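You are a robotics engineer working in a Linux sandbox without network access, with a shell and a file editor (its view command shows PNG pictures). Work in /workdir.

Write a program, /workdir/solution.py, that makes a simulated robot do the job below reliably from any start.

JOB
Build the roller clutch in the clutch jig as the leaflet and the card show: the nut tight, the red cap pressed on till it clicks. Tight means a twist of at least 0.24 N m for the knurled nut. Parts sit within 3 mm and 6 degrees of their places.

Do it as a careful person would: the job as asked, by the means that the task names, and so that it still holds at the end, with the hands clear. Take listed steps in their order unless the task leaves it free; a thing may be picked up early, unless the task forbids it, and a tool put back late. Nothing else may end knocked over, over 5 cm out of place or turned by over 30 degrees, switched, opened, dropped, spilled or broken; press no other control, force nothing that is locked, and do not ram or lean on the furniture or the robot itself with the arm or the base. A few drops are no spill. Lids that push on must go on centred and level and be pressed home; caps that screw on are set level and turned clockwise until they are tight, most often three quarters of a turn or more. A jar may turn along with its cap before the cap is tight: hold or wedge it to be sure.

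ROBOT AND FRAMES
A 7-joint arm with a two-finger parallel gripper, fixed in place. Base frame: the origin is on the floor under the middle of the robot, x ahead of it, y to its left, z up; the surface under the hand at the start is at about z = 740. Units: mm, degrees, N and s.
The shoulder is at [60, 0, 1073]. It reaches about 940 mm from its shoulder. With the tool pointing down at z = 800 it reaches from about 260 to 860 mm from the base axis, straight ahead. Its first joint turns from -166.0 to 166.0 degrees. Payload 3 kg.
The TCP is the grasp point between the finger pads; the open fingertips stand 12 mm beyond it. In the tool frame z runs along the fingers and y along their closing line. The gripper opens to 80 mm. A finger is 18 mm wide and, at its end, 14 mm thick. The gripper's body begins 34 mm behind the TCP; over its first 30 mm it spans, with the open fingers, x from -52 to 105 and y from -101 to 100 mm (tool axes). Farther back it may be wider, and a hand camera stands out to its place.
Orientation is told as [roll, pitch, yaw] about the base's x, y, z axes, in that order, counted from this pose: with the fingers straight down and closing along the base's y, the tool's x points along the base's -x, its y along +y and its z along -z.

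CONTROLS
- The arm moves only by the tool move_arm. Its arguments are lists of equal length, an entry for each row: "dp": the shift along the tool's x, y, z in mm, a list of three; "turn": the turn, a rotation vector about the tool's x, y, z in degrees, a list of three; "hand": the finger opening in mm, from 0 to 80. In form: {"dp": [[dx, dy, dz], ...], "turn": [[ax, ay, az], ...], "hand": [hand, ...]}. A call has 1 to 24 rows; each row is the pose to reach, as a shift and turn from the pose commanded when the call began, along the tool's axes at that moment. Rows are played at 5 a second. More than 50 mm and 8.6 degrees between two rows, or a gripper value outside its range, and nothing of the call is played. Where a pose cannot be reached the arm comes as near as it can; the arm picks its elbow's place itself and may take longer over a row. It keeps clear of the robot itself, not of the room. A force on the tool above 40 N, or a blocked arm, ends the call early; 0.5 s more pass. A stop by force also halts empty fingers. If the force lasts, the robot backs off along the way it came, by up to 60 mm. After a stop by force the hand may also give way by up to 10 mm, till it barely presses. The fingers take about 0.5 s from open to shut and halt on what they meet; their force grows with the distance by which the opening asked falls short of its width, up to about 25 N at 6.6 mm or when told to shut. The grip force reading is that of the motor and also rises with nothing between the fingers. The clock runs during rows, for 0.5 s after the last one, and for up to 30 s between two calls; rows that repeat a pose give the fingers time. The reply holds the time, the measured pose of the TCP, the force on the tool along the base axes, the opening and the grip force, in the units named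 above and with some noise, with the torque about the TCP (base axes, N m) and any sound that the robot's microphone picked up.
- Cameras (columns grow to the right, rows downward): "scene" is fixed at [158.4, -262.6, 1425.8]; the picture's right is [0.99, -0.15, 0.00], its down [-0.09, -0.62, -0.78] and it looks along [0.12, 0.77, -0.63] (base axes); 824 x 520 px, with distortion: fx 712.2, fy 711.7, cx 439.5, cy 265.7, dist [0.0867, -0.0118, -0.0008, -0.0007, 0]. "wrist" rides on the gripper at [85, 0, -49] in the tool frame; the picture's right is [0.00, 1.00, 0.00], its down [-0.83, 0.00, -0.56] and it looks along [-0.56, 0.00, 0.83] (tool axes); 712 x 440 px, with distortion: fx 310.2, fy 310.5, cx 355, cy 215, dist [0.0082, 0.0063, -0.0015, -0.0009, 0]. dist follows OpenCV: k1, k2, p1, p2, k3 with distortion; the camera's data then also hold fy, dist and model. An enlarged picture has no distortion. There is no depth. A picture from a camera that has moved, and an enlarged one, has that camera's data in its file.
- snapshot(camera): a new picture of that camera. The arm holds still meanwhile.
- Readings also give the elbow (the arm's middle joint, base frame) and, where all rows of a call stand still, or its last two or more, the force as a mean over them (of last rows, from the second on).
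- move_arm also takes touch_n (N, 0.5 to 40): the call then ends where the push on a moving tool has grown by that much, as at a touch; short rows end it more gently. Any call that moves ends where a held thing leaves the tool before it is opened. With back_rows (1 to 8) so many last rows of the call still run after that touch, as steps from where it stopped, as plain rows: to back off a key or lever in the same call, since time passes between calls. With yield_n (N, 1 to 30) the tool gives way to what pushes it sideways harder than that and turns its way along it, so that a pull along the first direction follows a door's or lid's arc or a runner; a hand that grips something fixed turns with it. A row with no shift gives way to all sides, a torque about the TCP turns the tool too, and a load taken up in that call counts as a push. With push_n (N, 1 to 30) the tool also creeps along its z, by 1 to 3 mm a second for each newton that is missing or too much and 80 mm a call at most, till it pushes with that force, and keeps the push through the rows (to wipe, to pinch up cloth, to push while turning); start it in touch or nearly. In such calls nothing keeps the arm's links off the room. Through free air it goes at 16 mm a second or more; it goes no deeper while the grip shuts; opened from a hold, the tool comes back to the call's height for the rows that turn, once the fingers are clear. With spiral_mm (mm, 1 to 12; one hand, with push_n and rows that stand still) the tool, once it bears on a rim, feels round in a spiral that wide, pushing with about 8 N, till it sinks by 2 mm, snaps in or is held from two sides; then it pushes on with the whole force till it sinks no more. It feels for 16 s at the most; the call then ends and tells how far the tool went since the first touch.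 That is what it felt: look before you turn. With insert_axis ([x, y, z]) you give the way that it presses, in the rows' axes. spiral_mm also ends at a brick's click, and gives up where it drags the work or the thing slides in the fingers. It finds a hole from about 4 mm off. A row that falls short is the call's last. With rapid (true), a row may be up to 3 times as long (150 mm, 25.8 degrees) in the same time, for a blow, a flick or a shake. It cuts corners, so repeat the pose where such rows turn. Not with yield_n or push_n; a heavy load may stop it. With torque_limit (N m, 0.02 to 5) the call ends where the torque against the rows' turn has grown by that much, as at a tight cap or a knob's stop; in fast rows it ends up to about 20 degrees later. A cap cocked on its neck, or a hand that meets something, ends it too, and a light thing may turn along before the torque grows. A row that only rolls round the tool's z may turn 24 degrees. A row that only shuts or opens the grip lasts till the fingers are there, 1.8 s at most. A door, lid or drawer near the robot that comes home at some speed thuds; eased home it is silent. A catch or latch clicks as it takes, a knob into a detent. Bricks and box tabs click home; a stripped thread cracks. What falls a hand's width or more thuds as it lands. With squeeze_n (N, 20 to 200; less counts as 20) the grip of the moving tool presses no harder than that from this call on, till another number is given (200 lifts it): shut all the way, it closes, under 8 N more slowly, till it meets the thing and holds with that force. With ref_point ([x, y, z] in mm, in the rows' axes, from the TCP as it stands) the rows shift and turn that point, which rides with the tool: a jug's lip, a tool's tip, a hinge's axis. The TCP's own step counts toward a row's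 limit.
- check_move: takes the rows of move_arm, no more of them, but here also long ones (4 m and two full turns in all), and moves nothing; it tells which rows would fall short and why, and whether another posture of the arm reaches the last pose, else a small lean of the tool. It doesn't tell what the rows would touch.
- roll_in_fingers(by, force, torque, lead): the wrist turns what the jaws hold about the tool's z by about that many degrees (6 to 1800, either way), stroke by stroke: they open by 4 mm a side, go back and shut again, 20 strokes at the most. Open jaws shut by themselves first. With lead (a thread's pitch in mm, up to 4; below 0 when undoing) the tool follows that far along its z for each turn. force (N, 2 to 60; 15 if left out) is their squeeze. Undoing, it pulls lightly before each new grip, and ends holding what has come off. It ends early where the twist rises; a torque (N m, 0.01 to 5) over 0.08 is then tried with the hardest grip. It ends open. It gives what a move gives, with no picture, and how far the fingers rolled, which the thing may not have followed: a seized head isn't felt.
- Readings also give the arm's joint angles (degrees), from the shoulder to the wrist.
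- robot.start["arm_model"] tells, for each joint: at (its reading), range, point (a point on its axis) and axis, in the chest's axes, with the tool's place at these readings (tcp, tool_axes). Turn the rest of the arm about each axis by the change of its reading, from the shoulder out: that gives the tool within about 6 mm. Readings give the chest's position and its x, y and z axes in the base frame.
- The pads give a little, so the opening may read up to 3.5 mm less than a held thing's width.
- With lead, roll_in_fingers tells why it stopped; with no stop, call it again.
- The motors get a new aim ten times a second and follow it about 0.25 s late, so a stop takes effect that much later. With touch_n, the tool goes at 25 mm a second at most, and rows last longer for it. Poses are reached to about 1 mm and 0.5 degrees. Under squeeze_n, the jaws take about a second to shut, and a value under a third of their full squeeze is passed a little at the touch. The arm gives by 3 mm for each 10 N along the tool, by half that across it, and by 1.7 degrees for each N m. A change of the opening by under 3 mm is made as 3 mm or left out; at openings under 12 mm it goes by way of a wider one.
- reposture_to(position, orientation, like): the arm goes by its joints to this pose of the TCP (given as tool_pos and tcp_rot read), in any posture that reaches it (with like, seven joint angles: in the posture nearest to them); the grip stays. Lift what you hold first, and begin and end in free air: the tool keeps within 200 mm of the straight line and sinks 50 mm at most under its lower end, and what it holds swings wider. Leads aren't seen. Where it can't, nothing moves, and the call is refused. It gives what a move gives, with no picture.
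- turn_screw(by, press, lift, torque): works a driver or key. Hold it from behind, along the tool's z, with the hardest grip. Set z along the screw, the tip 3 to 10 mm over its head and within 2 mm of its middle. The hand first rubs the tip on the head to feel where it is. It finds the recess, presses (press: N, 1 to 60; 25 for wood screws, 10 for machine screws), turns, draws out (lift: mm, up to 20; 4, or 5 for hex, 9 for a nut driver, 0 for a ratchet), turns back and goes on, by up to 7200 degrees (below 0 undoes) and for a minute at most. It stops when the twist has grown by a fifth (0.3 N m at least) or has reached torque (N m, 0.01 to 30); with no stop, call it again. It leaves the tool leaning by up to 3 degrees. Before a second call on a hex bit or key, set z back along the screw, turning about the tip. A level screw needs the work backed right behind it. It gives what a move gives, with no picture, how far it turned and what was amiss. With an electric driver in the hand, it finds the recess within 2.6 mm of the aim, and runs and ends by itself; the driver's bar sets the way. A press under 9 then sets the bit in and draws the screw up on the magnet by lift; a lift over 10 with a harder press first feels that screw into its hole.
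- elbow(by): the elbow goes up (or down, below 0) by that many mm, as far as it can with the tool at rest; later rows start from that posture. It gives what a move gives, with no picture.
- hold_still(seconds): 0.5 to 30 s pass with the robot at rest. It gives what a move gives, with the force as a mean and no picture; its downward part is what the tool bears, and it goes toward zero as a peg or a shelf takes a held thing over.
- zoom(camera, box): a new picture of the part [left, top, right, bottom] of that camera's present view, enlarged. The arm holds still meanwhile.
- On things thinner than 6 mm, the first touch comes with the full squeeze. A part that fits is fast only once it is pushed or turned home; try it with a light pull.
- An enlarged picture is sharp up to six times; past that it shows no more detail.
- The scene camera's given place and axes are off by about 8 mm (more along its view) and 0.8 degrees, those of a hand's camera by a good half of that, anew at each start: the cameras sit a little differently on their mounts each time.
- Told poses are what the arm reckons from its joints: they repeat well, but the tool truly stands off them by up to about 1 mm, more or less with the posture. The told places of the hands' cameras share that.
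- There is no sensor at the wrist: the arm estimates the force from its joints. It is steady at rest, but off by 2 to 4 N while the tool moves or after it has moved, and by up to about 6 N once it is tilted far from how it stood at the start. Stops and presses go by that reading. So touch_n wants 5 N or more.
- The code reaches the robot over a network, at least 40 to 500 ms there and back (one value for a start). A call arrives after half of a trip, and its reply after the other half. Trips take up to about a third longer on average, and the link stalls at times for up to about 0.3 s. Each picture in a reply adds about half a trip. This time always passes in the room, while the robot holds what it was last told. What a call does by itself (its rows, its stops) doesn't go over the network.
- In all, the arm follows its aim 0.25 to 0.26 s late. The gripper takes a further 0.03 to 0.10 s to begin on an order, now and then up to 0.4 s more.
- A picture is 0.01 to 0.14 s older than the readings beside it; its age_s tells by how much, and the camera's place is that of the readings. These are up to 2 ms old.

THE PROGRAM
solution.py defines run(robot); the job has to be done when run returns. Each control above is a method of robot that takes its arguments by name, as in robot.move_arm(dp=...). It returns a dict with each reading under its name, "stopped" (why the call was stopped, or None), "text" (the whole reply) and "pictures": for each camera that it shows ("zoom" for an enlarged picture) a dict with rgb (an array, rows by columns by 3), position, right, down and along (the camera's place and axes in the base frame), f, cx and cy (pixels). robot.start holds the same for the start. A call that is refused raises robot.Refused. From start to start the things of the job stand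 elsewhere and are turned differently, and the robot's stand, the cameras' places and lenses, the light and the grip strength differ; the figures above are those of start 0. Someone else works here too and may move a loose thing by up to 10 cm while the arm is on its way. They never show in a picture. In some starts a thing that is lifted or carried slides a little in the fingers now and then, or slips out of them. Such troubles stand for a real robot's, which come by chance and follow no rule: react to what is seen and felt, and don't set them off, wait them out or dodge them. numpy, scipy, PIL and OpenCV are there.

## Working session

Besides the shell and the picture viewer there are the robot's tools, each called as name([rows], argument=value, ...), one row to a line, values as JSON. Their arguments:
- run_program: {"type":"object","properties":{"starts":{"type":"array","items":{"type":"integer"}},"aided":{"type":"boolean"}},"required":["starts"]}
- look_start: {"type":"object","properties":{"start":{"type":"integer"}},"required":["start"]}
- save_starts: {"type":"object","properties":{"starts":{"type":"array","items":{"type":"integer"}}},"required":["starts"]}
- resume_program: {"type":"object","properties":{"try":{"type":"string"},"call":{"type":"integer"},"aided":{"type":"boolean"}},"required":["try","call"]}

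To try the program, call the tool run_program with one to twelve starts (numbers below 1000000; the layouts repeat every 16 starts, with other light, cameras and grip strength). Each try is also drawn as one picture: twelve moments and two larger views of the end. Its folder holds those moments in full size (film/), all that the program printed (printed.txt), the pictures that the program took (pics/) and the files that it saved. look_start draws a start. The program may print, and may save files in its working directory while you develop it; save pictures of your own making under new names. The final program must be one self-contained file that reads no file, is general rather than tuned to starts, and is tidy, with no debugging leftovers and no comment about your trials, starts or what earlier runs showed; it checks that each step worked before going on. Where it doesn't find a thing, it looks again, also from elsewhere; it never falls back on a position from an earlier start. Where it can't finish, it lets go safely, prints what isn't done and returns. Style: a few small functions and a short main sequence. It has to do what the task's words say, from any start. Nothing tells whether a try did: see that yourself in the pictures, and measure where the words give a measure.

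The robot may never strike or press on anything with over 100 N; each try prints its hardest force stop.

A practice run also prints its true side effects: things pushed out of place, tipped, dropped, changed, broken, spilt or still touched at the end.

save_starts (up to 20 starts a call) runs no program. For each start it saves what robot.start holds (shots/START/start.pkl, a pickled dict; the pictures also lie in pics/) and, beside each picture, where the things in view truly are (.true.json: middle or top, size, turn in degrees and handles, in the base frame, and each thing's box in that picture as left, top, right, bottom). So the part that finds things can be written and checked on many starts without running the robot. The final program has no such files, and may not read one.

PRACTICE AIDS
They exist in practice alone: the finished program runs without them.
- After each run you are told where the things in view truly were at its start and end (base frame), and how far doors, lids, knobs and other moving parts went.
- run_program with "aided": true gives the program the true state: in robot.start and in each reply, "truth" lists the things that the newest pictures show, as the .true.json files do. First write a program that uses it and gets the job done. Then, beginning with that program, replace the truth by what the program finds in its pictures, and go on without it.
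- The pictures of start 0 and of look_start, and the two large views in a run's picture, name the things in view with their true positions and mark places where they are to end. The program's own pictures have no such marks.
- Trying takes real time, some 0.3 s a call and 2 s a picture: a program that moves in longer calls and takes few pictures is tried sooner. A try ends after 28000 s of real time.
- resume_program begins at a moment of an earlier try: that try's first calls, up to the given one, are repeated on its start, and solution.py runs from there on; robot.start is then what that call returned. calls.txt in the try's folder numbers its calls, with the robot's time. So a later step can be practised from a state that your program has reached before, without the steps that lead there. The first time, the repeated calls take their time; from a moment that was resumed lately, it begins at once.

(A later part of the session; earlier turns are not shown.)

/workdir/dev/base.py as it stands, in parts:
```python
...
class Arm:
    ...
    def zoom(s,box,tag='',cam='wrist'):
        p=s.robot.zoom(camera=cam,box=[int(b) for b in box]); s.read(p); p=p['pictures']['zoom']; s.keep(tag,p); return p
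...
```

```bash
cd /workdir/dev; cat p5_find_calib.py p6_bench.py
```

```text
# ---------------------------------------------------------------- finding the jig

def facing(point, distance, yaw, pitch=0.0):
    """The tool's pose with the point this far ahead of the TCP."""
    return tool_pose(point, yaw, pitch) @ pose((0, 0, -distance))


def overhead(heading, reach):
    """A pose over everything on the bench, from which the hand camera looks nearly straight down."""
    place = carried(pose(SHOULDER, heading), (np.clip(reach, 440, 645), 0, CEILING - SHOULDER[2]))
    return tool_pose(place, heading, 24)


def rough_jig(picture, frame, span, turn):
    """The jig within this span and turn of the pose, as a camera whose mount is not yet known shows it."""
    return clearest(measure(picture, Part(JIG, shifted(frame, UP * height)), (span, span, 0, 0, 0, turn))
                    for height in (-10, 0, 10))


def calibrate(arm, jig):
    """Finds the true mount of the hand camera from several views of the jig. Returns the jig."""
    ahead, views = bearing(jig.point()), []
    for turn, pitch, distance, aside in ((0, 0, 220, 100), (0, 25, 130, 0), (-90, 0, 90, 0),
                                         (90, 25, 130, 0), (90, 0, 90, 0), (0, 0, 90, 0)):
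        arm.hop(facing(jig.point(1), distance, ahead + turn, pitch) @ pose((0, aside, 0)))
        picture = arm.close_up(jig.point(), 80)
        seen = measure(picture, rough_jig(picture, jig.frame, 16, 4), (5, 5, 8, 0, 0, 0), slack=(5, 5, 8, 1, 1, 2))
        if seen.score > 0.4:
            views.append((picture, seen))
    if len(views) < 5:
        return None
    system = np.vstack([np.c_[np.eye(3), -picture.frame[:3, :3]] for picture, _ in views] + [0.2 * np.eye(6)[3:]])
    places = np.concatenate([seen.frame[:3, 3] for _, seen in views] + [np.zeros(3)])
    place, shift = np.split(np.linalg.lstsq(system, places, rcond=None)[0], 2)
    start, mount = pose(place, yaw_of(views[-1][1].frame)), arm.mount + np.r_[shift, 0, 0, 0]
    edges = [visible_edges(picture, seen) for picture, seen in views]

    def scene(x):
        for picture, _ in views:
            picture.remount(mount + x[6:])
        return [(picture, nudged(start, x), e) for (picture, _), e in zip(views, edges)]

    x = refine(scene, np.array([5, 5, 5, 0, 0, 2, 5, 5, 5, 1, 1, 1]), (8, 6, 4, 3, 2, 2))
    scene(x)
    jig = Part(JIG, nudged(start, x))
    if np.median([match(picture, jig) for picture, _ in views]) < 0.45:
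        return None
    arm.mount = mount + x[6:]
    return jig


def find_jig(arm):
    """Looks over the bench from one place after another. Returns the jig, or None."""
    ahead = bearing(arm.frame[:3, 3])
    for reach, turn in itertools.product((560, 660, 460), (0, -35, 35, -70, 70)):
        arm.hop(overhead(np.clip(ahead + turn, -150, 150), reach), hand=80)
        picture, plan = arm.snapshot(), Plan(arm.frame[:3, 3] * (1, 1, 0) + UP * TABLE)
        for point, radius in plan.spots(picture, plan.bare(picture), []):
            if radius > 45:
                seen = rough_jig(arm.close_up(point, 105), pose(point), 18, 45)
                if seen.score > 0.4 and (jig := calibrate(arm, seen)):
                    return jig
                if seen.score > 0.4:
                    break
    return None


# ---------------------------------------------------------------- room for the hand

def patch(xs, ys, z):
    """Points at most 7 mm apart on a rectangle across the tool's z."""
    return np.array(list(itertools.product(*[np.linspace(a, b, int(abs(b - a) / 7) + 2) for a, b in (xs, ys)], [z])))


def hand_points(opening):
    """The underside of the hand: fingers, body, connector, camera and wrist."""
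    fingers = [patch((-9, 9), (side * opening / 2, side * (opening / 2 + thickness)), z)
               for side in (1, -1) for z, thickness in ((FINGERTIP, 14), (-4, 14), (-18, 24))]
    return np.vstack([*fingers, patch((-21, 21), (-101, 101), -34), patch((72, 112), (-15, 15), -34),
                      *[patch((-52, -28), (-17, 17), z) for z in (-38, -52, -66)], patch((-30, 30), (-86, -86), -130),
                      rings((55, -100), (55, -200), (60, -300))[::8, :3]])


class Bench:
    """What is known of the bench: the jig, the parts built in, the loose ones and the free ground."""

    def __init__(self, arm, jig):
        self.arm, self.stack, self.loose, self.balked = arm, [jig], [], []
        self.table, self.plan = jig.frame[2, 3], Plan(jig.frame[:3, 3])
        self.free = np.zeros((Plan.COUNT, Plan.COUNT), bool)
        self.elbow_room = None

    def others(self, part=None):
        return [other for other in self.stack + self.loose if other is not part]

    def built(self, kind):
        return [part for part in self.stack if part.kind.name == kind.name]

    def handedness(self):
        return next((star.kind.hand for star in self.built(STARS[0])), 1)

    def missing(self, kind):
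        return (sum(k.name == kind.name for k in SEQUENCE)
                > sum(part.kind.name == kind.name for part in self.others()))

    def survey(self):
        middle = self.stack[0].point()
        for turn, farther in ((0, -110), (-26, -30), (0, 110), (26, -30)):
            for point, radius in self.scan(overhead(bearing(middle) + turn, apart(middle, SHOULDER) + farther), middle):
                self.identify(point, radius)

    def scan(self, viewpoint, near):
        """Looks down on the bench and drops the parts that have gone. Then yields, the nearest first,
        each spot that no known part accounts for."""
        self.arm.hop(viewpoint, hand=80)
        picture = self.arm.snapshot()
        bare = self.plan.bare(picture)
        self.loose = [part for part in self.loose if bare[self.plan.hidden(picture, [part], 0)].mean() < 0.9]
        spots = self.plan.spots(picture, bare, self.others())
        for point, radius in sorted(spots, key=lambda spot: apart(spot[0], near)):
            if any(map(self.missing, KINDS)) and not self.plan.read(self.plan.hidden(picture, self.others()), point):
                yield point, radius
        self.free |= bare | self.plan.hidden(picture, self.others(), 8)
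        self.elbow_room = self.plan.clearance(self.free)

    def identify(self, point, radius, sought=None):
        """Looks from where the hand is for an upright part at this spot. Returns whether it has noted one.

        A part that is being sought may have fallen askew, so it is left for a closer look.
        """
        kinds = [kind for kind in KINDS if 0.6 * kind.radius - 2 < radius < 1.3 * kind.radius + 5]
        if not kinds:
            return False
        picture = self.arm.close_up(point, max(kind.extent for kind in kinds) + 18)
        slant = (picture.eye - point) * (1, 1, 0) / (picture.eye - point)[2]
        part = clearest(measure(picture, Part(kind, pose(point + 0.6 * min(kind.height, 20) * slant)),
                                (10, 10, 0, 0, 0, 45 * kind.square), self.others()) for kind in kinds)
        if part.score > 0.45 and part.kind.name != sought and self.possible(part, 2.5) and colour_fits([picture], part):
            self.loose.append(part)
        return part in self.loose

    def look_round(self, name, point, span, heights=(0,)):
        """Looks from three sides for a part within span of the point, at these heights over it."""
        kinds, pictures, asides = [kind for kind in KINDS if kind.name == name], [], np.arange(-180, 180, 30)
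        self.arm.unwind()
        for turn, pitch, distance in ((0, 24, 170), (-90, 0, 115), (90, 0, 115)):
            frames = [facing(point, distance, bearing(point) + turn + aside, pitch) for aside in asides]
            self.travel(frames[self.easiest(frames, 0.15 * np.abs(asides), hand_points(80))], hand=80)
            pictures.append(self.arm.close_up(point, span + kinds[0].extent + 0.8 * max(heights)))
        return fallen(pictures, kinds, point, span, heights, self.others(), self.possible)

    def locate(self, kind, point, span):
        """The best fit for a part that may lie anyhow, and on anything, within span of the point."""
        heaps = [part.point(1)[2] - self.table for part in self.others() if apart(part.point(), point) < span + 10]
        heights = np.arange(0, max(heaps, default=0) + 15, 28)
        point = point * (1, 1, 0) + UP * (self.table + min(kind.radius, kind.height / 2) + heights.mean())
        part = self.look_round(kind.name, point, span, heights - heights.mean())
        if part and 0.18 < part.score < 0.6 and span > 2 * kind.extent:
            part = self.look_round(kind.name, part.point(), 8)
        if not part:
            return None
        if part.tilt < 5:
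            part.frame = pose(part.point() - UP * kind.height / 2, yaw_of(part.frame))
        height = (part.point(0)[2] if part.standing else part.outline()[:, 2].min()) - self.table
        return replace(part, frame=shifted(part.frame, -UP * height * (height < 2)))

    def possible(self, part, tolerance):
        """Whether a part can lie so, with the bench and the known parts where they are."""
        points = part.outline()
        return (points[:, 2].min() > self.table - tolerance
                and all(other.distance(points).min() > -tolerance for other in self.stack)
                and all(np.linalg.norm(other.point() - part.point()) > 8 for other in self.loose))

    def arrivals(self, kind, viewpoint, near):
        """Scans the bench and notes the upright parts. Yields the spots on what was free ground before,
        where a part of this kind may have fallen."""
        for point, radius in self.scan(viewpoint, near):
            fresh = self.plan.read(self.plan.depth(self.free), point) > 3 + radius / 2
            if not self.identify(point, radius, kind.name if fresh else None) and fresh and radius < kind.extent + 8:
                yield point

    def find(self, kind, near):
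        """A loose part of this kind. If one is missing, it looks again: first near, then all over."""
        middle = self.stack[0].point()
        views = [overhead(bearing(near), apart(near, SHOULDER))]
        views += [overhead(bearing(middle) + turn, reach) for reach in (560, 440) for turn in (0, -25, 25, -45)]
        for viewpoint in views:
            if not self.missing(kind):
                break
            places, fits = [(point, 10 + 0.7 * kind.extent) for point in self.arrivals(kind, viewpoint, near)], []
            for point, span in places[:3] + [(near, 55), (middle, 65)] * (viewpoint is views[0]):
                if self.missing(kind) and all(part.score < 0.45 for part in fits):
                    with contextlib.suppress(OutOfReach):
                        fits += filter(None, [self.locate(kind, point, span)])
            if fits and clearest(fits).score > 0.27:
                self.loose.append(clearest(fits))
                break
        for part in self.loose[::-1]:
            if part.kind.name == kind.name:
                return part
        raise Unfinished(f"the {kind.name} was not found")

    def open_ground(self):
        """A few places within easy reach that have most room around them."""
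        points = self.plan.points[::15, ::15].reshape(-1, 3)
        room = np.min([self.plan.read(self.plan.depth(self.free), points),
                       *[apart(points, part.point()) - part.kind.radius for part in self.others()]], 0)
        handy = carried(pose(SHOULDER, bearing(self.stack[0].point())), (450, 0, 0))
        return points[np.argsort(0.08 * apart(points, handy) - np.minimum(room, 70))[:12:2]]

    def room(self, frames, points):
        """For each pose, how far its points keep from the bench and the parts, from the foot of whatever else
        stands on the bench, and from the faces of such things if they lean back like the leaflet."""
        frames = np.array(frames)
        points = points @ frames[:, :3, :3].transpose(0, 2, 1) + frames[:, None, :3, 3]
        height, corners = points[..., 2] - self.table, (points.min((0, 1)), points.max((0, 1)))
        gap = np.minimum(4 * height - 2, 50)
        for part in self.others():
            if np.linalg.norm(np.clip(part.point(), *corners) - part.point()) < part.kind.extent + 20:
                gap = np.minimum(gap, part.distance(points))
        wall = np.maximum(self.plan.read(self.elbow_room, points), height - STAND)
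        return gap.min(1), wall.min(1), (wall + 0.4 * height).min(1)

    def easiest(self, frames, costs, points):
        """The index of the reachable pose that leaves the hand most room, with its cost counted in."""
        gap, wall, face = self.room(frames, points)
        costs = (costs + np.array([strain(frame) for frame in frames]) + np.maximum(10 - gap, 0)
                 + 15 * np.maximum(4 - gap, 0) + 0.2 * np.maximum(25 - wall, 0) + 2 * np.maximum(12 - face, 0))
        for tried in self.balked:
            costs += [100 * (np.linalg.norm(way(tried, frame)) < 10) for frame in frames]
        order = [index for index in np.argsort(costs) if gap[index] > 0 and face[index] > -5]
        for count in (15, 60):
            for index in order[:count]:
                if self.arm.reaches(frames[index]):
                    return index
            self.arm.retreat()
        raise OutOfReach("a place is out of reach")

    def route(self, goal, points):
        """The lowest way to the goal on which these points of the hand keep clear."""
        for height in [*np.arange(max(self.arm.aim[2, 3], goal[2, 3]), CEILING, 15), CEILING]:
            start, end = raised(self.arm.aim, height), raised(goal, height)
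            for turn_first in (None, True, False):
                middle = swing(start, end, 2)[0]
                if turn_first is not None:
                    middle[:3, :3] = (end if turn_first else start)[:3, :3]
                path = [start, *swing(start, middle, 12), *swing(middle, end, 12)]
                gap, wall, _ = self.room(path, points)
                if height >= CEILING or (gap.min() > 15 and wall.min() > min(20, wall[0], wall[-1]) - 4):
                    return [*path[::3], goal]

    def travel(self, goal, hand=None):
        """Takes the hand and what it holds to the goal; if it does not get there, by a higher way."""
        arm, points = self.arm, hand_points(self.arm.hand if hand is None else hand)
        if arm.held:
            points = np.vstack([points, carried(arm.held.frame, arm.held.kind.edges[::4, :3])])
        for _ in range(2):
            arm.move(*self.route(goal, points), hand=hand, step=25 if arm.held else 45, rest=1)
            if np.abs(way(arm.frame, goal)).max() < 3:
                return
            arm.rise(CEILING)
        raise OutOfReach("the way is blocked")
```

```bash
cd /workdir/dev; cat p7_job.py
```

```text
# ---------------------------------------------------------------- picking a part

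def toppled(part):
    return part.kind.neck and 45 < part.tilt < 135


def standing_holds(part):
    """Ways to grip a part from its top: the tool's pose, the width between the fingers and a cost."""
    kind = part.kind
    frame = part.turned((180, 0, 0)).frame if part.frame[2, 2] < 0 and (kind.reversible or kind.neck) else part.frame
    for yaw, lean, side in itertools.product(range(0, 360, 90 if kind.square else 15), LEANS,
                                             (1, -1) if kind.aside else (1,)):
        height = kind.tips + 3 + 9 * abs(np.sin(np.radians(lean)))
        tool = frame @ tool_pose(UP * height, yaw, lean) @ pose((0, side * kind.aside, 3 - FINGERTIP))
        yield tool, kind.width, 0.4 * abs(lean) + 2 * (lean != 0) + 60 * abs(tool[2, 1]) + 2 * lean * (part.tilt > 90)


def lying_holds(part):
    """Ways to grip a toppled part: best leaning toward its top so as to stand it up, or else just to move it."""
    kind, (height, width), floor = part.kind, part.kind.neck, part.outline()[:, 2].min()
    for axis in [part.frame[:3, 2], -part.frame[:3, 2]][:1 + kind.reversible]:
        neck, heading = part.point() + (height - kind.height / 2) * axis, np.degrees(np.arctan2(-axis[1], -axis[0]))
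        grips = [(neck, turn, 0, width) for turn in (0, 180, 25, -25, 155, -155)]
        if kind is not SHAFT:
            grips += [(part.point(), turn, aside, kind.height) for turn in (90, -90) for aside in (0, 6, -6)]
        for (point, turn, aside, across), pitch in itertools.product(grips, (-22, -16, -8, 0, 8, 16, 32, 44)):
            tip = carried(pose(point, heading + turn), (aside, 0, -4))
            tip[2] = max(tip[2], floor + 1.2 + 9 * abs(np.sin(np.radians(pitch))))
            tool = tool_pose(tip, heading + turn, pitch) @ pose((0, 0, -FINGERTIP))
            moving = 70 + 0.3 * abs(pitch) + abs(aside) + 20 * bool(turn % 90)
            if part.distance(carried(tool, hand_points(across + 12))).min() > 0.5:
                yield tool, across, 3 * (22 + pitch) if turn == 0 and pitch < -8 else moving


def best_hold(bench, part):
    """The grip that leaves the hand most room: the tool's pose in the part's frame, and the width."""
    holds = list(lying_holds(part) if toppled(part) else standing_holds(part))
    tools, widths, costs = zip(*holds)
    index = bench.easiest(tools, costs, np.array([hand_points(width + 12) for width in widths]))
    return np.linalg.inv(part.frame) @ tools[index], widths[index]


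def sight(bench, part, span):
    """Measures a standing part anew. Returns the picture, or None if the part is not there."""
    picture = bench.arm.close_up(part.point(), part.kind.extent + span)
    spans = (span, span, 0, 0, 0, span * part.kind.square)
    seen = clearest(measure(picture, replace(part, kind=kind), spans, bench.others())
                    for kind in KINDS if kind.name == part.kind.name)
    if seen.score < 0.4:
        return None
    part.kind, part.frame = seen.kind, seen.frame
    return picture


def approach(bench, part, hold, width):
    """Brings the open fingers over the part, measuring it on the way. Returns whether it is there."""
    bench.travel(shifted(part.frame @ hold, UP * 75), hand=80)
    if part.standing and not (far := sight(bench, part, 8)):
        return False
    bench.arm.move(shifted(part.frame @ hold, UP * 18), hand=width + 12, rest=1)
    if part.standing:
        if not (near := sight(bench, part, 3)):
            return False
        part.frame = fitted([far, near], [part], (2, 2, 0.5, 0, 0, 2 * part.kind.square), bench.others())[0].frame
    return True


def take(bench, part):
    """Grips a loose part. Returns whether it is in the fingers."""
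    arm, (hold, width) = bench.arm, best_hold(bench, part)
    if not approach(bench, part, hold, width):
        return False
    goal = part.frame @ hold
    if arm.move(goal, step=6, touch_n=8) and arm.frame[2, 3] > goal[2, 3] + 2:
        bench.balked.append(goal)
        return False
    arm.grip(0, squeeze_n=part.kind.squeeze)
    if not width - 4 < arm.opening < width + 2:
        arm.grip(width + 12)
        return False
    held = np.linalg.inv(hold) @ pose(yaw=yaw_of(hold) if part.standing else 0)
    held[[0, 2], 3] = (np.linalg.inv(arm.frame) @ part.frame)[[0, 2], 3]
    arm.held, arm.width = Part(part.kind, held), width
    return True


def stances(held, points):
    """The tool's poses, at each pitch that clears the ground, with the held part resting at the origin."""
    for pitch in sorted(range(-24, 91, 2), key=abs):
        part = Part(held.kind, tool_pose((0, 0, 0), 0, pitch) @ held.frame)
        tool = tool_pose(-part.point() * (1, 1, 0) - UP * part.outline()[:, 2].min(), 0, pitch)
        if carried(tool, points)[:, 2].min() > 0.6 or pitch == 0:
            yield tool, Part(held.kind, tool @ held.frame)


def set_down(bench):
    """Stands the held part on open ground, or else lays it where it can be stood up next. Returns where."""
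    arm, points = bench.arm, hand_points(bench.arm.width + 12)
    tool, part = min(stances(arm.held, points),
                     key=lambda stance: round(min(3 * stance[1].tilt, 80 + abs(90 - stance[1].tilt))))
    grip = next(lying_holds(part))[0] if toppled(part) else tool
    spots = [pose(place, bearing(place) + turn) for place in bench.open_ground() for turn in range(-180, 180, 30)]
    both = np.vstack([points, carried(np.linalg.inv(tool) @ grip, points)])
    frames = [shifted(spot @ tool, UP * 3) for spot in spots]
    spot = spots[bench.easiest(frames, [strain(spot @ grip) for spot in spots], both)]
    bench.travel(shifted(spot @ tool, UP * 20))
    arm.move(shifted(spot @ tool, -UP), step=2, touch_n=6)
    arm.release(12)
    arm.move(shifted(arm.aim, UP * 75), step=15)
    return spot[:3, 3]


# ---------------------------------------------------------------- building a part in

def places_of(bench, kind):
    """The free places where a part of this kind belongs."""
    host = bench.stack[0] if kind is SHAFT else bench.built(STARS[0] if kind in BAYS else SHAFT)[0]
    frame = host.frame @ pose((0, 0, kind.seat - host.kind.seat))
    if kind not in BAYS:
        return [frame]
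    x, y = BAYS[kind]
    bays = [frame @ pose(yaw=90 * k) @ pose((x, y * bench.handedness(), 0)) for k in range(4)]
    return [bay for bay in bays if all(apart(bay[:3, 3], part.point()) > 10 for part in bench.built(kind))]


def in_place(bench, part):
    return part.standing and any(np.linalg.norm(way(place, part.frame)[:3]) < 2.5
                                 and abs(wrapped(yaw_of(place) - yaw_of(part.frame), 90)) * part.kind.square < 5
                                 for place in places_of(bench, part.kind))


def review(bench, picture, hiding=()):
    """Shifts the jig and all in it to where this picture shows them."""
    for part, seen in zip(bench.stack, fitted([picture], bench.stack, (1, 1, 1, 0, 0, 0.2), [*bench.loose, *hiding])):
        part.frame = seen.frame


def clear_height(bench, frame, kind):
    """How far over this pose the fingers have room to let go of a part."""
    gaps = bench.room([shifted(frame, UP * height) for height in range(20)], hand_points(kind.width + 6))[0]
    return np.argmax(np.append(gaps > 0.6, True))


def best_turn(bench, held):
    """The held part's turn in its place that lets the hand come lowest and leaves it most room."""
    turns = range(0, 360, 90 if held.kind.square else 15)
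    frames = [places_of(bench, held.kind)[0] @ pose(yaw=turn) @ np.linalg.inv(held.frame) for turn in turns]
    drops = np.array([clear_height(bench, frame, held.kind) for frame in frames])
    frames = [shifted(frame, UP * (drop + 10)) for frame, drop in zip(frames, drops)]
    return turns[bench.easiest(frames, 5.0 * drops, hand_points(held.kind.width + 6))]


def check_hold(arm):
    """Looks whether the held part has slid in the fingers, and allows for it."""
    part = Part(arm.held.kind, arm.frame @ arm.held.frame)
    picture = arm.close_up(part.point(), part.kind.extent + 8)
    seen = measure(picture, part, (0, 0, 7, 0, 0, 0), slack=(0.3, 0.3, 2, 2, 1, 0))
    if seen.score > 0.4 and np.abs(way(part.frame, seen.frame)[2]) > 1.5:
        arm.held.frame = np.linalg.inv(arm.frame) @ shifted(part.frame, UP * (seen.point() - part.point()))


def lower(arm, goal, heading):
    """Goes down by touch. From a rim it lifts and tries again a little aside, first toward this heading.
    Returns whether it got down."""
    arm.move(goal, step=5, touch_n=7)
    for radius, angle in [(r, a) for r in (1, 2) for a in sorted(range(-180, 180, 60 // r), key=abs)]:
        if arm.frame[2, 3] < goal[2, 3] + 3:
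            return True
        aside, lifted = shifted(goal, carried(pose(yaw=heading + angle), (radius, 0, 0))), arm.frame[2, 3] + 2.5
        arm.move(raised(arm.aim, lifted), raised(aside, lifted), rest=1)
        arm.move(aside, step=2.5, touch_n=10)
    return arm.frame[2, 3] < goal[2, 3] + 3


def set_in(bench):
    """Carries the held part to its place and lets go there. Returns it as it should then sit,
    or None, with the part still held, if it does not go in."""
    arm, held, kind = bench.arm, bench.arm.held, bench.arm.held.kind
    turn, place = best_turn(bench, held), places_of(bench, kind)[0]
    entry = max(part.point(1)[2] for part in bench.stack if kind not in BAYS or part.kind is not SHAFT) - place[2, 3]
    lead = place[:3, :3] @ (kind.lead[0], kind.lead[1] * bench.handedness(), 0)

    def tool_at(height):
        return shifted(places_of(bench, kind)[0] @ pose(UP * height, turn) @ np.linalg.inv(held.frame), lead)

    bench.travel(tool_at(entry + 16))
    review(bench, arm.close_up(bench.stack[0].point(1), 85), [Part(kind, arm.frame @ held.frame)])
    check_hold(arm)
    drop = clear_height(bench, tool_at(0), kind)
    arm.move(tool_at(entry + 5), rest=1)
    if lower(arm, tool_at(drop or -0.7), yaw_of(place)):
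        if lead.any():
            arm.move(shifted(arm.aim, -lead), rest=1)
        arm.release(6)
    arm.move(raised(arm.aim, tool_at(entry + 35)[2, 3]), step=25)
    return None if arm.held else Part(kind, places_of(bench, kind)[0] @ pose(yaw=turn))


def inspect(bench, new):
    """Measures everything in the jig anew, and adds the new part if it sits in its place."""
    arm = bench.arm
    arm.grip(80)
    picture = arm.close_up(bench.stack[0].point(1.5), 68)
    review(bench, picture, [new])
    bench.stack.append(new)
    for part in bench.stack[:0:-1]:
        span = 2.5 if part is new else 1
        seen = measure(picture, part, (span, span, 0, 0, 0, 4 * (part.kind in STARS)), bench.others(part),
                       slack=(1, 1, 0, 0, 0, 1.0 * part.kind.square))
        if seen.score > 0.35:
            part.frame = seen.frame
        part.score = seen.score
    if new.score <= 0.35:
        bench.stack.remove(new)
    return new in bench.stack


def build_in(bench, kind):
    """Finds a part of this kind and builds it in, starting over where it is moved, slips or jams."""
    near = bench.stack[0].point()
    for _ in range(12):
        part = bench.find(kind, near)
        bench.arm.unwind()
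        bench.loose.remove(part)
        try:
            if in_place(bench, part):
                new = part
            elif not take(bench, part):
                near = part.point()
                continue
            elif not (part.standing and (new := set_in(bench))):
                near = set_down(bench)
                continue
        except Dropped:
            near = bench.arm.frame[:3, 3]
            continue
        if inspect(bench, new):
            return
        near = new.point()
    raise Unfinished(f"the {kind.name} does not go in")


# ---------------------------------------------------------------- the nut and the cap

def over_axis(bench, height):
    """The upright tool pose on the shaft's axis with the fingertips this high over the bench."""
    point = carried(bench.built(SHAFT)[0].frame, UP * (height + FINGERTIP - SHAFT.seat))
    return tool_pose(point, bearing(point) + 90)


def run_nut_down(bench):
    arm, foot = bench.arm, NUT.seat
    for _ in range(12):
        arm.hop(over_axis(bench, foot + 2), hand=47)
        stopped = arm.call("roll_in_fingers", by=360, force=15, torque=0.3, lead=PITCH)
        foot = max(NUT_HOME, foot - PITCH * arm.reply.get("fingers rolled", 0) / 360)
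        if stopped and foot < NUT_HOME + 2:
            return


def torque_nut(bench):
    """Turns the nut until the twist has twice risen to the limit. Returns whether it did."""
    arm, firm = bench.arm, 0
    for _ in range(16):
        arm.hop(over_axis(bench, NUT_HOME + 1.5), hand=47)
        arm.grip(0)
        firm += "torque" in (arm.move(*[arm.aim @ pose(yaw=2 * k) for k in range(1, 21)], torque_limit=0.36) or "")
        arm.grip(47)
        if firm == 2:
            return True
    return False


def tighten_nut(bench):
    arm = bench.arm
    bench.travel(over_axis(bench, 125), hand=47)
    review(bench, arm.close_up(bench.stack[0].point(1), 85))
    run_nut_down(bench)
    firm = torque_nut(bench)
    arm.move(over_axis(bench, 115))
    nut = bench.stack.pop()
    if not (inspect(bench, replace(nut, frame=shifted(nut.frame, UP * (NUT_HOME - NUT.seat)))) and firm):
        raise Unfinished("the nut is not tight")


def press_cap(bench):
    arm = bench.arm
    bench.travel(over_axis(bench, 125), hand=0)
    for force in (15, 22, 30):
        arm.move(over_axis(bench, CAP.seat + CAP.height + 3), rest=1)
        arm.move(over_axis(bench, CAP.seat + CAP.height - 12), step=1.5, touch_n=force)
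        if any("snap" in sound or "click" in sound for sound in arm.heard):
            return
    raise Unfinished("the cap did not click")


# ---------------------------------------------------------------- the job

def assemble(bench):
    bench.survey()
    for kind in SEQUENCE:
        bench.arm.heard.clear()
        build_in(bench, kind)
        if kind is NUT:
            tighten_nut(bench)
    press_cap(bench)


def give_up(bench, reason):
    """Tells what is left to do, and puts down what is in the fingers: on open ground, or else where it is."""
    left = [kind.name for kind in SEQUENCE[len(bench.stack) - 1:]]
    print(f"Not done: {reason}." + f" Not built in: {', '.join(left)}." * bool(left))
    arm = bench.arm
    with contextlib.suppress(Unfinished):
        if arm.held:
            set_down(bench)
    with contextlib.suppress(Unfinished):
        if arm.held:
            arm.move(shifted(arm.aim, UP * (bench.table - arm.aim[2, 3])), step=4, touch_n=6)
            arm.release(12)


def run(robot):
    arm = Arm(robot)
    jig = find_jig(arm)
    if not jig:
        print("Not done: the jig was not found, so nothing is built.")
        return
    bench = Bench(arm, jig)
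    try:
        assemble(bench)
        print("The clutch is built: the nut is tight and the cap has clicked.")
    except (Unfinished, robot.Refused) as reason:
        give_up(bench, reason)
    arm.rise(bench.table + 220, step=25)
```

```bash
cd /workdir; ls runs/031_start57; ls runs/031_start57/pics | grep png | wc -l; ls runs/031_start57/pics | grep png | tail -60 | tr '\n' ' '; echo; tail -60 runs/031_start57/calls.txt | cut -c1-200; cat dev/g.py
```

```text
calls.txt
film
film.png
pics
printed.txt
solution.py
204
426_zoom.png 430_zoom.png 435_zoom.png 440_zoom.png 443_zoom.png 445_zoom.png 448_wrist.png 449_zoom.png 450_zoom.png 451_zoom.png 452_zoom.png 453_zoom.png 457_zoom.png 463_zoom.png 467_zoom.png 470_zoom.png 472_zoom.png 475_wrist.png 476_zoom.png 477_zoom.png 478_zoom.png 479_zoom.png 480_zoom.png 485_zoom.png 489_zoom.png 493_zoom.png 496_zoom.png 498_zoom.png 501_wrist.png 502_zoom.png 504_zoom.png 505_zoom.png 506_zoom.png 510_zoom.png 514_zoom.png 519_zoom.png 522_zoom.png 525_zoom.png 528_wrist.png 529_zoom.png 530_zoom.png 531_zoom.png 532_zoom.png 533_zoom.png 537_zoom.png 542_zoom.png 546_zoom.png 550_zoom.png 552_zoom.png 555_wrist.png 556_zoom.png 557_zoom.png 558_zoom.png 559_zoom.png 560_zoom.png 564_zoom.png 569_zoom.png 573_zoom.png 577_zoom.png 579_zoom.png 
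467 769.5 s move_arm
468 769.8 s zoom
469 776.9 s check_move
470 781.5 s move_arm
471 781.8 s zoom
472 783.5 s move_arm
473 783.9 s zoom
474 786.5 s move_arm
475 789.3 s move_arm
476 789.6 s snapshot
477 790.3 s zoom
478 791.1 s zoom
479 792.0 s zoom
480 792.9 s zoom
481 793.6 s zoom
482 794.7 s check_move
483 799.6 s move_arm
484 801.0 s move_arm
485 801.2 s zoom
486 801.6 s check_move
487 801.9 s check_move
488 806.9 s move_arm
489 809.0 s move_arm
490 809.4 s zoom
491 809.8 s check_move
492 814.6 s move_arm
493 816.9 s move_arm
494 817.1 s zoom
495 824.3 s check_move
496 828.9 s move_arm
497 829.2 s zoom
498 831.0 s move_arm
499 831.3 s zoom
500 833.9 s move_arm
501 836.7 s move_arm
502 837.0 s snapshot
503 837.9 s zoom
504 838.8 s zoom
505 839.6 s zoom
506 840.2 s zoom
507 841.3 s zoom
508 842.3 s check_move
509 847.0 s move_arm
510 848.5 s move_arm
511 848.7 s zoom
512 849.2 s check_move
513 849.4 s check_move
514 854.2 s move_arm
515 856.4 s move_arm
516 856.7 s zoom
517 857.1 s check_move
518 862.0 s move_arm
519 864.2 s move_arm
520 864.5 s zoom
521 870.9 s check_move
522 875.6 s move_arm
523 875.9 s zoom
524 877.5 s move_arm
525 877.9 s zoom
526 880.5 s move_arm
import sys,cv2,glob,re
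sys.path.insert(0,'/workdir/dev')
from base import grid
out,cols,w=sys.argv[1],int(sys.argv[2]),int(sys.argv[3]); fs=sys.argv[4:]
ims=[]
for f in fs:
    im=cv2.imread(f); im=cv2.resize(im,(w,int(w*im.shape[0]/im.shape[1])),interpolation=cv2.INTER_AREA)
    cv2.putText(im,f.split('/')[-1][:-4],(3,14),0,.5,(0,255,255),1,cv2.LINE_AA); ims.append(im)
cv2.imwrite(f'/workdir/pics/{out}.png',grid(ims,cols))
```

```bash
cd /workdir; ls runs/031_start58/pics | grep png | tr '\n' ' '; echo; sed -n 112,150p runs/031_start58/calls.txt | cut -c1-260; cat dev/watch.py
```

```text
000_scene.png 000_wrist.png 003_wrist.png 004_zoom.png 007_zoom.png 010_zoom.png 013_zoom.png 018_zoom.png 021_zoom.png 024_zoom.png 028_wrist.png 029_zoom.png 030_zoom.png 031_zoom.png 032_zoom.png 033_zoom.png 034_zoom.png 036_zoom.png 037_zoom.png 038_zoom.png 039_zoom.png 040_zoom.png 042_zoom.png 043_zoom.png 044_zoom.png 045_zoom.png 047_zoom.png 049_wrist.png 050_zoom.png 053_wrist.png 054_zoom.png 057_wrist.png 061_zoom.png 064_zoom.png 070_zoom.png 071_zoom.png 078_zoom.png 082_zoom.png 084_zoom.png 092_zoom.png 093_zoom.png 100_zoom.png 104_zoom.png 106_zoom.png 113_zoom.png 114_zoom.png 121_zoom.png 125_zoom.png 127_zoom.png 134_zoom.png 135_zoom.png 142_zoom.png 145_zoom.png 147_zoom.png 154_zoom.png 155_zoom.png 163_zoom.png 167_wrist.png 168_zoom.png 169_zoom.png 170_zoom.png 173_zoom.png 177_zoom.png 182_zoom.png 186_zoom.png 189_zoom.png 195_zoom.png 
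112 191.0 s move_arm
113 192.4 s move_arm
114 193.9 s move_arm
115 195.4 s move_arm
116 195.8 s zoom
117 197.4 s check_move
118 200.8 s move_arm
119 201.3 s zoom
120 203.1 s move_arm
121 203.5 s zoom
122 205.6 s move_arm
123 207.5 s move_arm
124 208.1 s check_move
125 213.1 s move_arm
126 214.4 s move_arm
127 214.8 s zoom
128 215.8 s zoom
129 217.3 s move_arm
130 219.1 s move_arm
131 220.4 s move_arm
132 221.9 s move_arm
133 223.4 s move_arm
134 225.1 s move_arm
135 225.6 s zoom
136 228.7 s move_arm
137 231.6 s move_arm
138 232.1 s snapshot
139 233.0 s zoom
140 233.9 s zoom
141 234.9 s zoom
142 235.8 s check_move
143 239.7 s move_arm
144 240.2 s zoom
145 240.8 s check_move
146 245.4 s move_arm
147 245.9 s zoom
148 246.6 s check_move
149 247.0 s check_move
150 251.9 s move_arm
"""dev wrapper: runs clutch.run with logging hooks"""
from harness import *
import clutch as C, traceback
from mech import overlay, show
def hook(owner,name,after):
    f=getattr(owner,name)
    def g(*a,**k):
        r=f(*a,**k); after(r,*a,**k); return r
    setattr(owner,name,g)
S={}
def truth_near(p):
    T=[t for t in (S['spy'].truth or []) if t['name']==p.kind.name]
    if not T: return ''
    t=min(T,key=lambda t:np.linalg.norm(np.array(t['centre'])-p.point())); return f" | T {t['centre']} y{t['yaw']} t{t['tilt']} z{t['foot_top_z']}"
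def tag(n): return f"o_{S['spy'].n:04d}_{n}"
def keep(r,*a,**k): S['pic']=r
hook(C.Arm,'picture',keep)
def m(r,pic,guess,*a,**k): S['last']=r; log('      measure',show(r))
hook(C,'measure',m)
def ident(r,b,point,radius,sought=None):
    new=b.loose and b.loose[-1] is not S.get('lastloose')
    if new: S['lastloose']=b.loose[-1]
    log('IDENT',point,round(radius,1),show(b.loose[-1])+truth_near(b.loose[-1]) if new else None)
hook(C.Bench,'identify',ident)
def survey(r,b):
    S['bench']=b; log('SURVEY',[p.kind.name.split()[-1] for p in b.loose],'missing',[k.name for k in C.KINDS if b.missing(k)])
    im=np.dstack([np.clip(128+b.elbow_room*2,0,255),b.free*120,(b.elbow_room>0)*100]).astype(np.uint8)
    for p in b.others(): cv2.circle(im,tuple(b.plan.cell(p.point())[::-1].astype(int).tolist()),int(p.kind.radius/2),(255,255,255),1)
    cv2.imwrite('o_map.png',im[::-1,::-1])
hook(C.Bench,'survey',survey)
hook(C.Bench,'__init__',lambda r,b,*a: S.update(bench=b))
hook(C,'find_jig',lambda r,arm: log('JIG',r and show(r),arm.mount))
def easiest(r,b,frames,costs,points):
    f=frames[r]; log('EASIEST',f[:3,3],'twist',round(C.twist_of(f)),'lean',round(np.degrees(np.arcsin(f[2,0]))),'room',np.array(b.room([f],points[r] if points.ndim==3 else points)).ravel(),'strain',round(C.strain(f),1),'cost',round(costs[r],1))
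hook(C.Bench,'easiest',easiest)
def sight(r,b,part,span):
    log('SIGHT',r is not None,show(part)+truth_near(part))
    if r is None: overlay(S['pic'],[part],tag('nosight'))
hook(C,'sight',sight)
hook(C,'take',lambda r,b,part: log('TAKE',r,show(part),'held',b.arm.held and show(b.arm.held)))
CASES=[]
def case(what,**k):
    p=S['pic']; q={a:b for a,b in p.shot.items() if a!='rgb'}; q['png']=cv2.imencode('.png',p.rgb)[1]
    CASES.append(dict(what=what,n=S['spy'].n,pic=q,mount=S['bench'].arm.mount,frame=p.fingers.frame,opening=p.fingers.opening,truth=S['spy'].truth,**k))
PK=lambda p:([C.JIG,*C.KINDS].index(p.kind) if p.kind in [C.JIG,*C.KINDS] else -1,p.frame.copy())
_ch=C.check_hold
def check_hold(arm):
    before=arm.held.frame.copy(); r=_ch(arm); w=C.Part(arm.held.kind,arm.frame@arm.held.frame)
    log('INHAND',r,show(arm.held,before)+truth_near(w)); overlay(S['pic'],[w],tag('hand')); case('hand',held=(PK(arm.held)[0],before)); return r
C.check_hold=check_hold
hook(C.Arm,'unwind',lambda r,a: S['spy'].n>CHAOS.get('calls',9999) and 1/0)
hook(C,'set_down',lambda r,b: log('SETDOWN',r))
def pack(p):
    q={a:b for a,b in p.shot.items() if a!='rgb'}; q['png']=cv2.imencode('.png',p.rgb)[1]; return dict(pic=q,mount=S['bench'].arm.mount,frame=p.fingers.frame,opening=p.fingers.opening)
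_fa=C.fallen
def fallen(pictures,kinds,point,span,heights,known,possible):
    t=time.process_time(); r=_fa(pictures,kinds,point,span,heights,known,possible); b=S['bench']; S['views']=pictures
    CASES.append(dict(what='fallen',n=S['spy'].n,views=[pack(p) for p in pictures],kinds=[PK(C.Part(k,np.eye(4)))[0] for k in kinds],point=point,span=span,heights=heights,stack=[PK(p) for p in b.stack],loose=[PK(p) for p in b.loose],truth=S['spy'].truth))
    log('FALLEN',kinds[0].name,point,round(span),heights,'cpu %.0f'%(time.process_time()-t),r and (round(r.score,2),round(r.tilt))); return r
C.fallen=fallen
_lo=C.Bench.locate
def locate(b,kind,point,span):
    S['views']=[]; r=_lo(b,kind,point,span); new=[r] if r else []
    log('LOCATE',*[f"{np.round(p.point(),1)} tilt {p.tilt:.0f} s{p.score:.2f}"+truth_near(p) for p in new])
    for i,p in enumerate(S['views']): overlay(p,new,tag(f'loc{i}'))
    return r
C.Bench.locate=locate
_lw=C.lower
def lower(arm,goal,beyond):
    if arm.held.kind.name.split()[-1] in CHAOS.get('always',{}): CHAOS.setdefault('off',{})[arm.held.kind.name.split()[-1]]=CHAOS['always'][arm.held.kind.name.split()[-1]]
    off=CHAOS.get('off',{}).pop(arm.held.kind.name.split()[-1],0)
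    if off:
        a=S['rng'].uniform(0,6.3); d=off*np.array([np.cos(a),np.sin(a),0]); goal=C.shifted(goal,d); arm.move(C.shifted(arm.aim,d),rest=1); log('CHAOS off',d)
    return _lw(arm,goal,beyond)
C.lower=lower
CHAOS=dict(p=0,lean=0,kinds=None,frac=(.15,1),last=None)
_tr=C.Bench.travel
def travel(b,goal,hand=None):
    a=b.arm; rng=S['rng']; key=len(b.stack)
    if a.held and key not in S['done'] and a.held.kind.name.split()[-1] in (CHAOS['kinds'] or [a.held.kind.name.split()[-1]]):
        S['done'].add(key)
        if rng.random()<CHAOS.get(a.held.kind.name.split()[-1],CHAOS['p']):
            pts=np.vstack([C.hand_points(0),C.carried(a.held.frame,a.held.kind.edges[::4,:3])]); path=b.route(goal,pts); k=max(2,min(int(round(rng.uniform(*CHAOS['frac'])*8)),8))
            lean=C.pose(pitch=-35*(a.held.kind.neck!=() and rng.random()<CHAOS['lean']))
            log('CHAOS',a.held.kind.name,k); print('chaos',a.held.kind.name.split()[-1],k,end='; ')
            a.move(*path[:k-1],path[k-1]@lean,step=25); a.held=None
            a.move(path[k]@lean,step=25,hand=a.width+10); a.grip(0); raise C.Dropped('(on purpose)')
    return _tr(b,goal,hand)
C.Bench.travel=travel
_tn=C.tighten_nut
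def tighten(b):
    if CHAOS['last']: raise C.Unfinished('(end of practice)')
    _tn(b)
C.tighten_nut=tighten
def review(r,b,pic,hiding=()):
    log('REVIEW',show(b.stack[0]))
hook(C,'review',review)
hook(C,'best_turn',lambda r,b,h: log('RELEASE',r))
hook(C,'lower',lambda r,arm,goal,beyond: log('LOWER',r,'off',arm.frame[:3,3]-goal[:3,3]))
def inspect(r,b,new):
    log('INSPECT',r,show(new,b.stack[0].frame)+truth_near(new)); overlay(S['pic'],b.stack[1:]+[new]*(not r),tag('built')); case('built',stack=[PK(p) for p in b.stack],new=PK(new),ok=r)
hook(C,'inspect',inspect)
def dropped(self,*a):
    Exception.__init__(self,*a); log('EVENT',type(self).__name__,*a); 'purpose' in a[0] or 'a place' in a[0] or print('event:',*a)
C.Unfinished.__init__=dropped
def run(robot):
    S['rng']=np.random.default_rng(int(time.time()*1000)%100000); S['done']=set(); S['spy']=spy=Spy(robot); t=time.time()
    try: C.run(spy)
    except C.Unfinished as e: print('UNFINISHED',e); log('UNFINISHED',e)
    except Exception: log(traceback.format_exc()); print(traceback.format_exc()[-150:])
    pickle.dump(CASES,open('cases.pkl','wb'))
    log('WALL',round(time.time()-t),{k:round(v) for k,v in spy.wall.items()})
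```

```bash
cd /workdir; P=runs/031_start57/pics; python3 dev/g.py a 3 560 $P/440_zoom.png $P/443_zoom.png $P/445_zoom.png $P/448_wrist.png $P/470_zoom.png $P/472_zoom.png;  P=runs/031_start58/pics; python3 dev/g.py b 3 560 $P/145_zoom.png $P/147_zoom.png $P/154_zoom.png $P/155_zoom.png $P/163_zoom.png $P/173_zoom.png
```

```text
(no output)
```

View /workdir/pics/a.png

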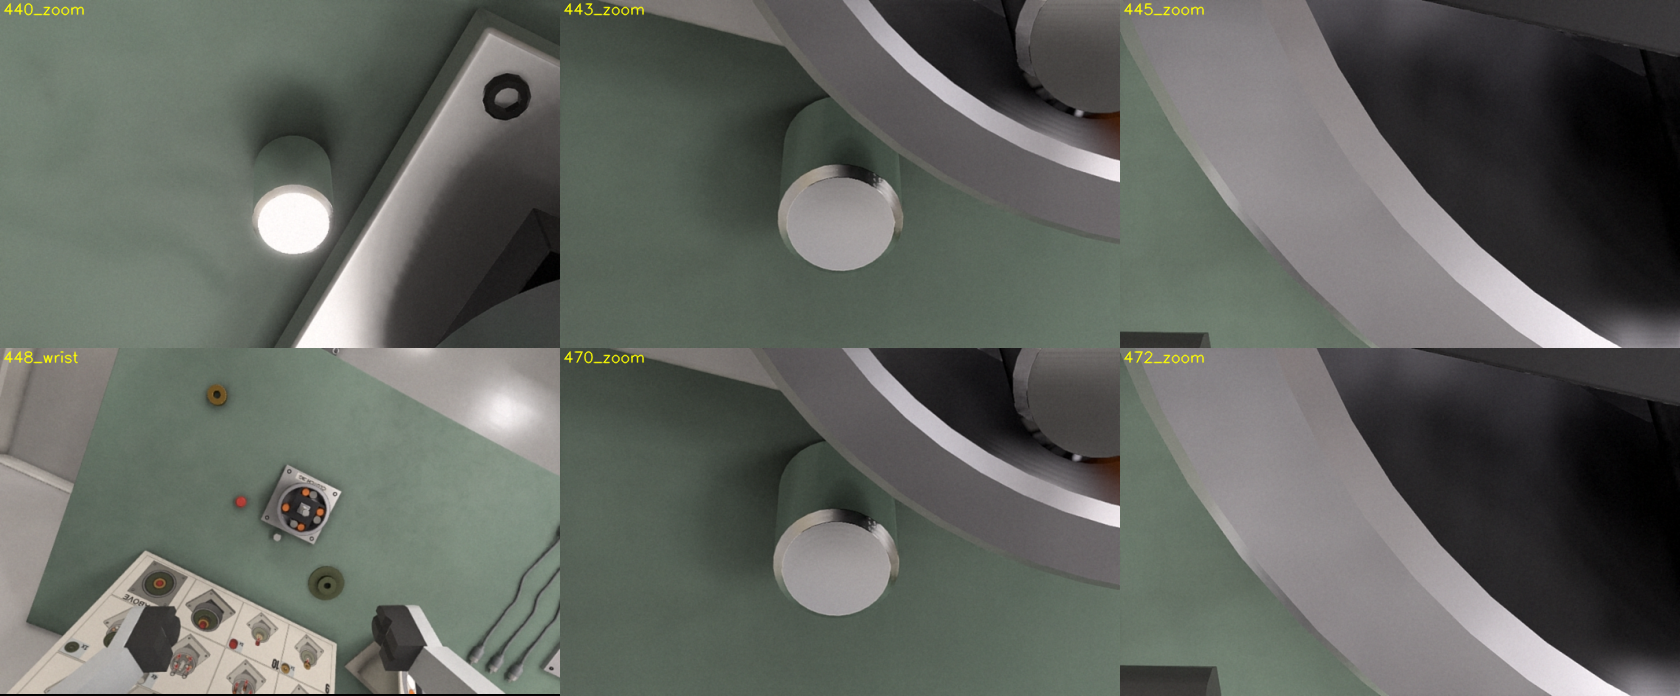

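View /workdir/pics/b.png

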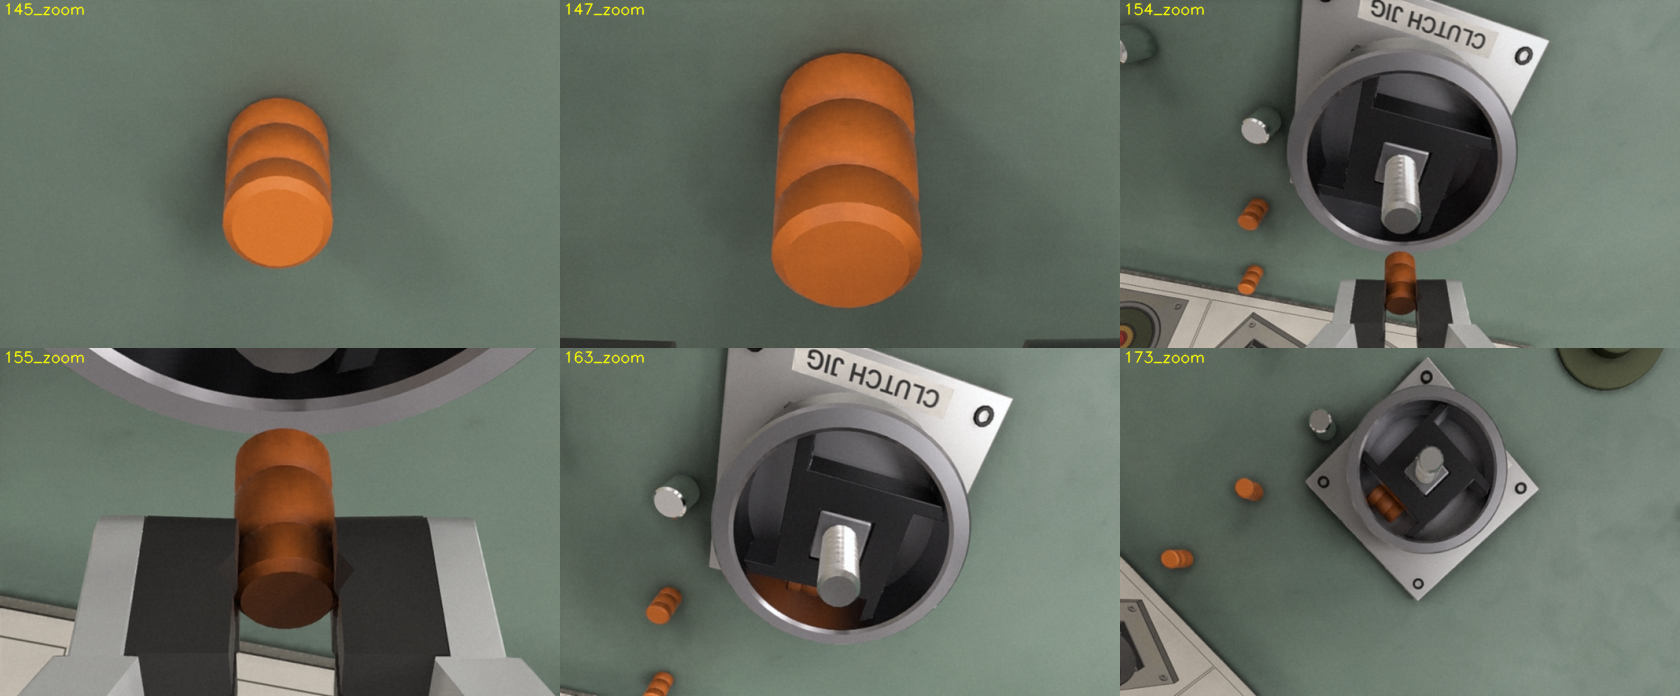

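```bash
cd /workdir; cat dev/harness.py; cat > solution.py <<'E'
import numpy as np
def run(robot):
    s=robot.start; print({k:s[k] for k in ('tool_pos','tcp_rot','wrist_force','wrist_torque','opening','grasp_force')})
    r=robot.hold_still(seconds=1); print({k:r[k] for k in ('tool_pos','wrist_force','wrist_torque','opening','grasp_force')})
    robot.zoom(camera='wrist',box=[290,240,420,340])
    r=robot.move_arm(dp=[[0,0,0]]*3,turn=[[0,0,0]]*3,hand=[18]*3); print({k:r[k] for k in ('tool_pos','wrist_force','wrist_torque','opening','grasp_force')})
    robot.zoom(camera='wrist',box=[290,240,420,340])
E
```

```text
import sys,time,pickle,os,glob,importlib
import numpy as np, cv2
sys.path.insert(0,'/workdir/dev')
KNOWN={'stopped','text','t','tool_pos','tcp_rot','wrist_force','wrist_torque','opening','grasp_force','joint angles','elbow','chest position','chest axes','truth','pictures','arm_model',"joints allow a turn about the tool's z of",'taken'}
LOG=open('log.txt','a',buffering=1)
def log(*a):
    with np.printoptions(precision=2,suppress=True,linewidth=250): print(*a,file=LOG)
class Spy:
    def __init__(s,robot,n=0):
        s._r=robot; s.start=robot.start; s.Refused=robot.Refused; s.n=n; s.truth=robot.start.get('truth'); s.states={}; s.seen={}; s.last=robot.start; s.wall={}
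    def __getattr__(s,name):
        def f(**kw):
            s.n+=1
            t0=time.time(); r=getattr(s._r,name)(**kw); s.wall[name]=s.wall.get(name,0)+time.time()-t0
            if r.get('truth'): s.truth=r['truth']; s.seen.update({t['name']:t for t in r['truth']})
            if 'tool_pos' in r: s.last=r
            s.states[s.n]=dict(tool_pos=s.last['tool_pos'],tcp_rot=s.last['tcp_rot'],opening=s.last['opening'],truth=r.get('truth') if name in('zoom','snapshot') else None)
            o={k:v for k,v in kw.items() if k not in('dp','turn','hand')}
            if 'dp' in kw: o={'n':len(kw['dp']),'d':np.round(kw['dp'][-1],1).tolist(),'h':round(kw['hand'][-1],1),**o}
            if 'tool_pos' in r: log(f"  #{s.n} t{r['t']}",name[:6],o,'->',r['tool_pos'],r['tcp_rot'],'F',r['wrist_force'],'Tz',r['wrist_torque'][2],'op',r['opening'],r['grasp_force'],'j3',r['joint angles'][2],r['stopped'] or '',{k:v for k,v in r.items() if k not in KNOWN} or '')
            else: log(f"  #{s.n}",name,o, '' if name in('zoom','snapshot') else r['text'])
            return r
        return f
    def dump(s): pickle.dump(s.states,open('states.pkl','wb'))
```

resume_program(try="031_start58", call=131)

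```text
start 58: the program ran to its end; ended at 225 s after 4 calls; force stops 0; side effects: none; picture: runs/032_start58/film.png
truly, at the start (base frame, mm): clutch shaft middle [234.0, 563.0, 780.0], turned 50.0 degrees; bronze bush middle [87.0, 471.0, 744.0], turned -4.0 degrees; clutch drum middle [238.0, 768.0, 755.0], turned 31.0 degrees; cam star middle [97.0, 583.0, 750.0], turned -146.0 degrees; rubber spring middle [503.0, 567.0, 750.0], turned 156.0 degrees; steel roller middle [493.0, 402.0, 750.0], turned -93.0 degrees; rubber spring middle [452.0, 520.0, 750.0], turned -127.0 degrees; steel roller middle [403.0, 479.0, 750.0], turned -159.0 degrees; rubber spring middle [146.0, 526.0, 750.0], turned -15.0 degrees; steel roller middle [283.0, 371.0, 750.0], turned 45.0 degrees; rubber spring middle [531.0, 330.0, 750.0], turned 169.0 degrees; steel roller middle [429.0, 419.0, 750.0], turned 127.0 degrees; clutch cover middle [220.0, 414.0, 746.0], turned -93.0 degrees; knurled nut middle [450.0, 305.0, 745.0], turned -19.0 degrees; thread cap middle [570.0, 450.0, 747.0], turned -29.0 degrees
truly, at the end (base frame, mm): clutch shaft middle [338.0, 514.0, 790.0], turned 45.0 degrees; clutch drum middle [338.0, 515.0, 788.0], turned -44.0 degrees; cam star middle [338.0, 514.0, 789.0], turned 136.0 degrees; rubber spring middle [503.0, 567.0, 750.0], turned 156.0 degrees; steel roller middle [493.0, 402.0, 750.0], turned -93.0 degrees; rubber spring middle [452.0, 520.0, 750.0], turned -127.0 degrees; steel roller middle [403.0, 479.0, 750.0], turned -159.0 degrees; rubber spring middle [146.0, 526.0, 750.0], turned -15.0 degrees; steel roller middle [283.0, 371.0, 750.0], turned 45.0 degrees; steel roller middle [429.0, 419.0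, 750.0], turned 127.0 degrees; clutch cover middle [220.0, 414.0, 746.0], turned -93.0 degrees; knurled nut middle [450.0, 305.0, 745.0], turned -19.0 degrees; clutch leaflet middle [549.0, 706.0, 873.0], turned -47.0 degrees; clutch card middle [321.0, 969.0, 829.0], turned -27.0 degrees
{'tool_pos': [349.1, 540.7, 816.5], 'tcp_rot': [-0.1, 0.0, 60.8], 'wrist_force': [-0.6, -0.7, 1.6], 'wrist_torque': [-0.05, -0.12, 0.06], 'opening': 10.2, 'grasp_force': 23.7}
{'tool_pos': [349.2, 540.6, 816.5], 'wrist_force': [-0.7, -0.6, 1.6], 'wrist_torque': [-0.05, -0.14, 0.06], 'opening': 10.2, 'grasp_force': 23.5}
{'tool_pos': [349.2, 540.6, 816.5], 'wrist_force': [-0.8, -0.7, 1.6], 'wrist_torque': [-0.05, -0.14, 0.05], 'opening': 18.2, 'grasp_force': 0.1}
```

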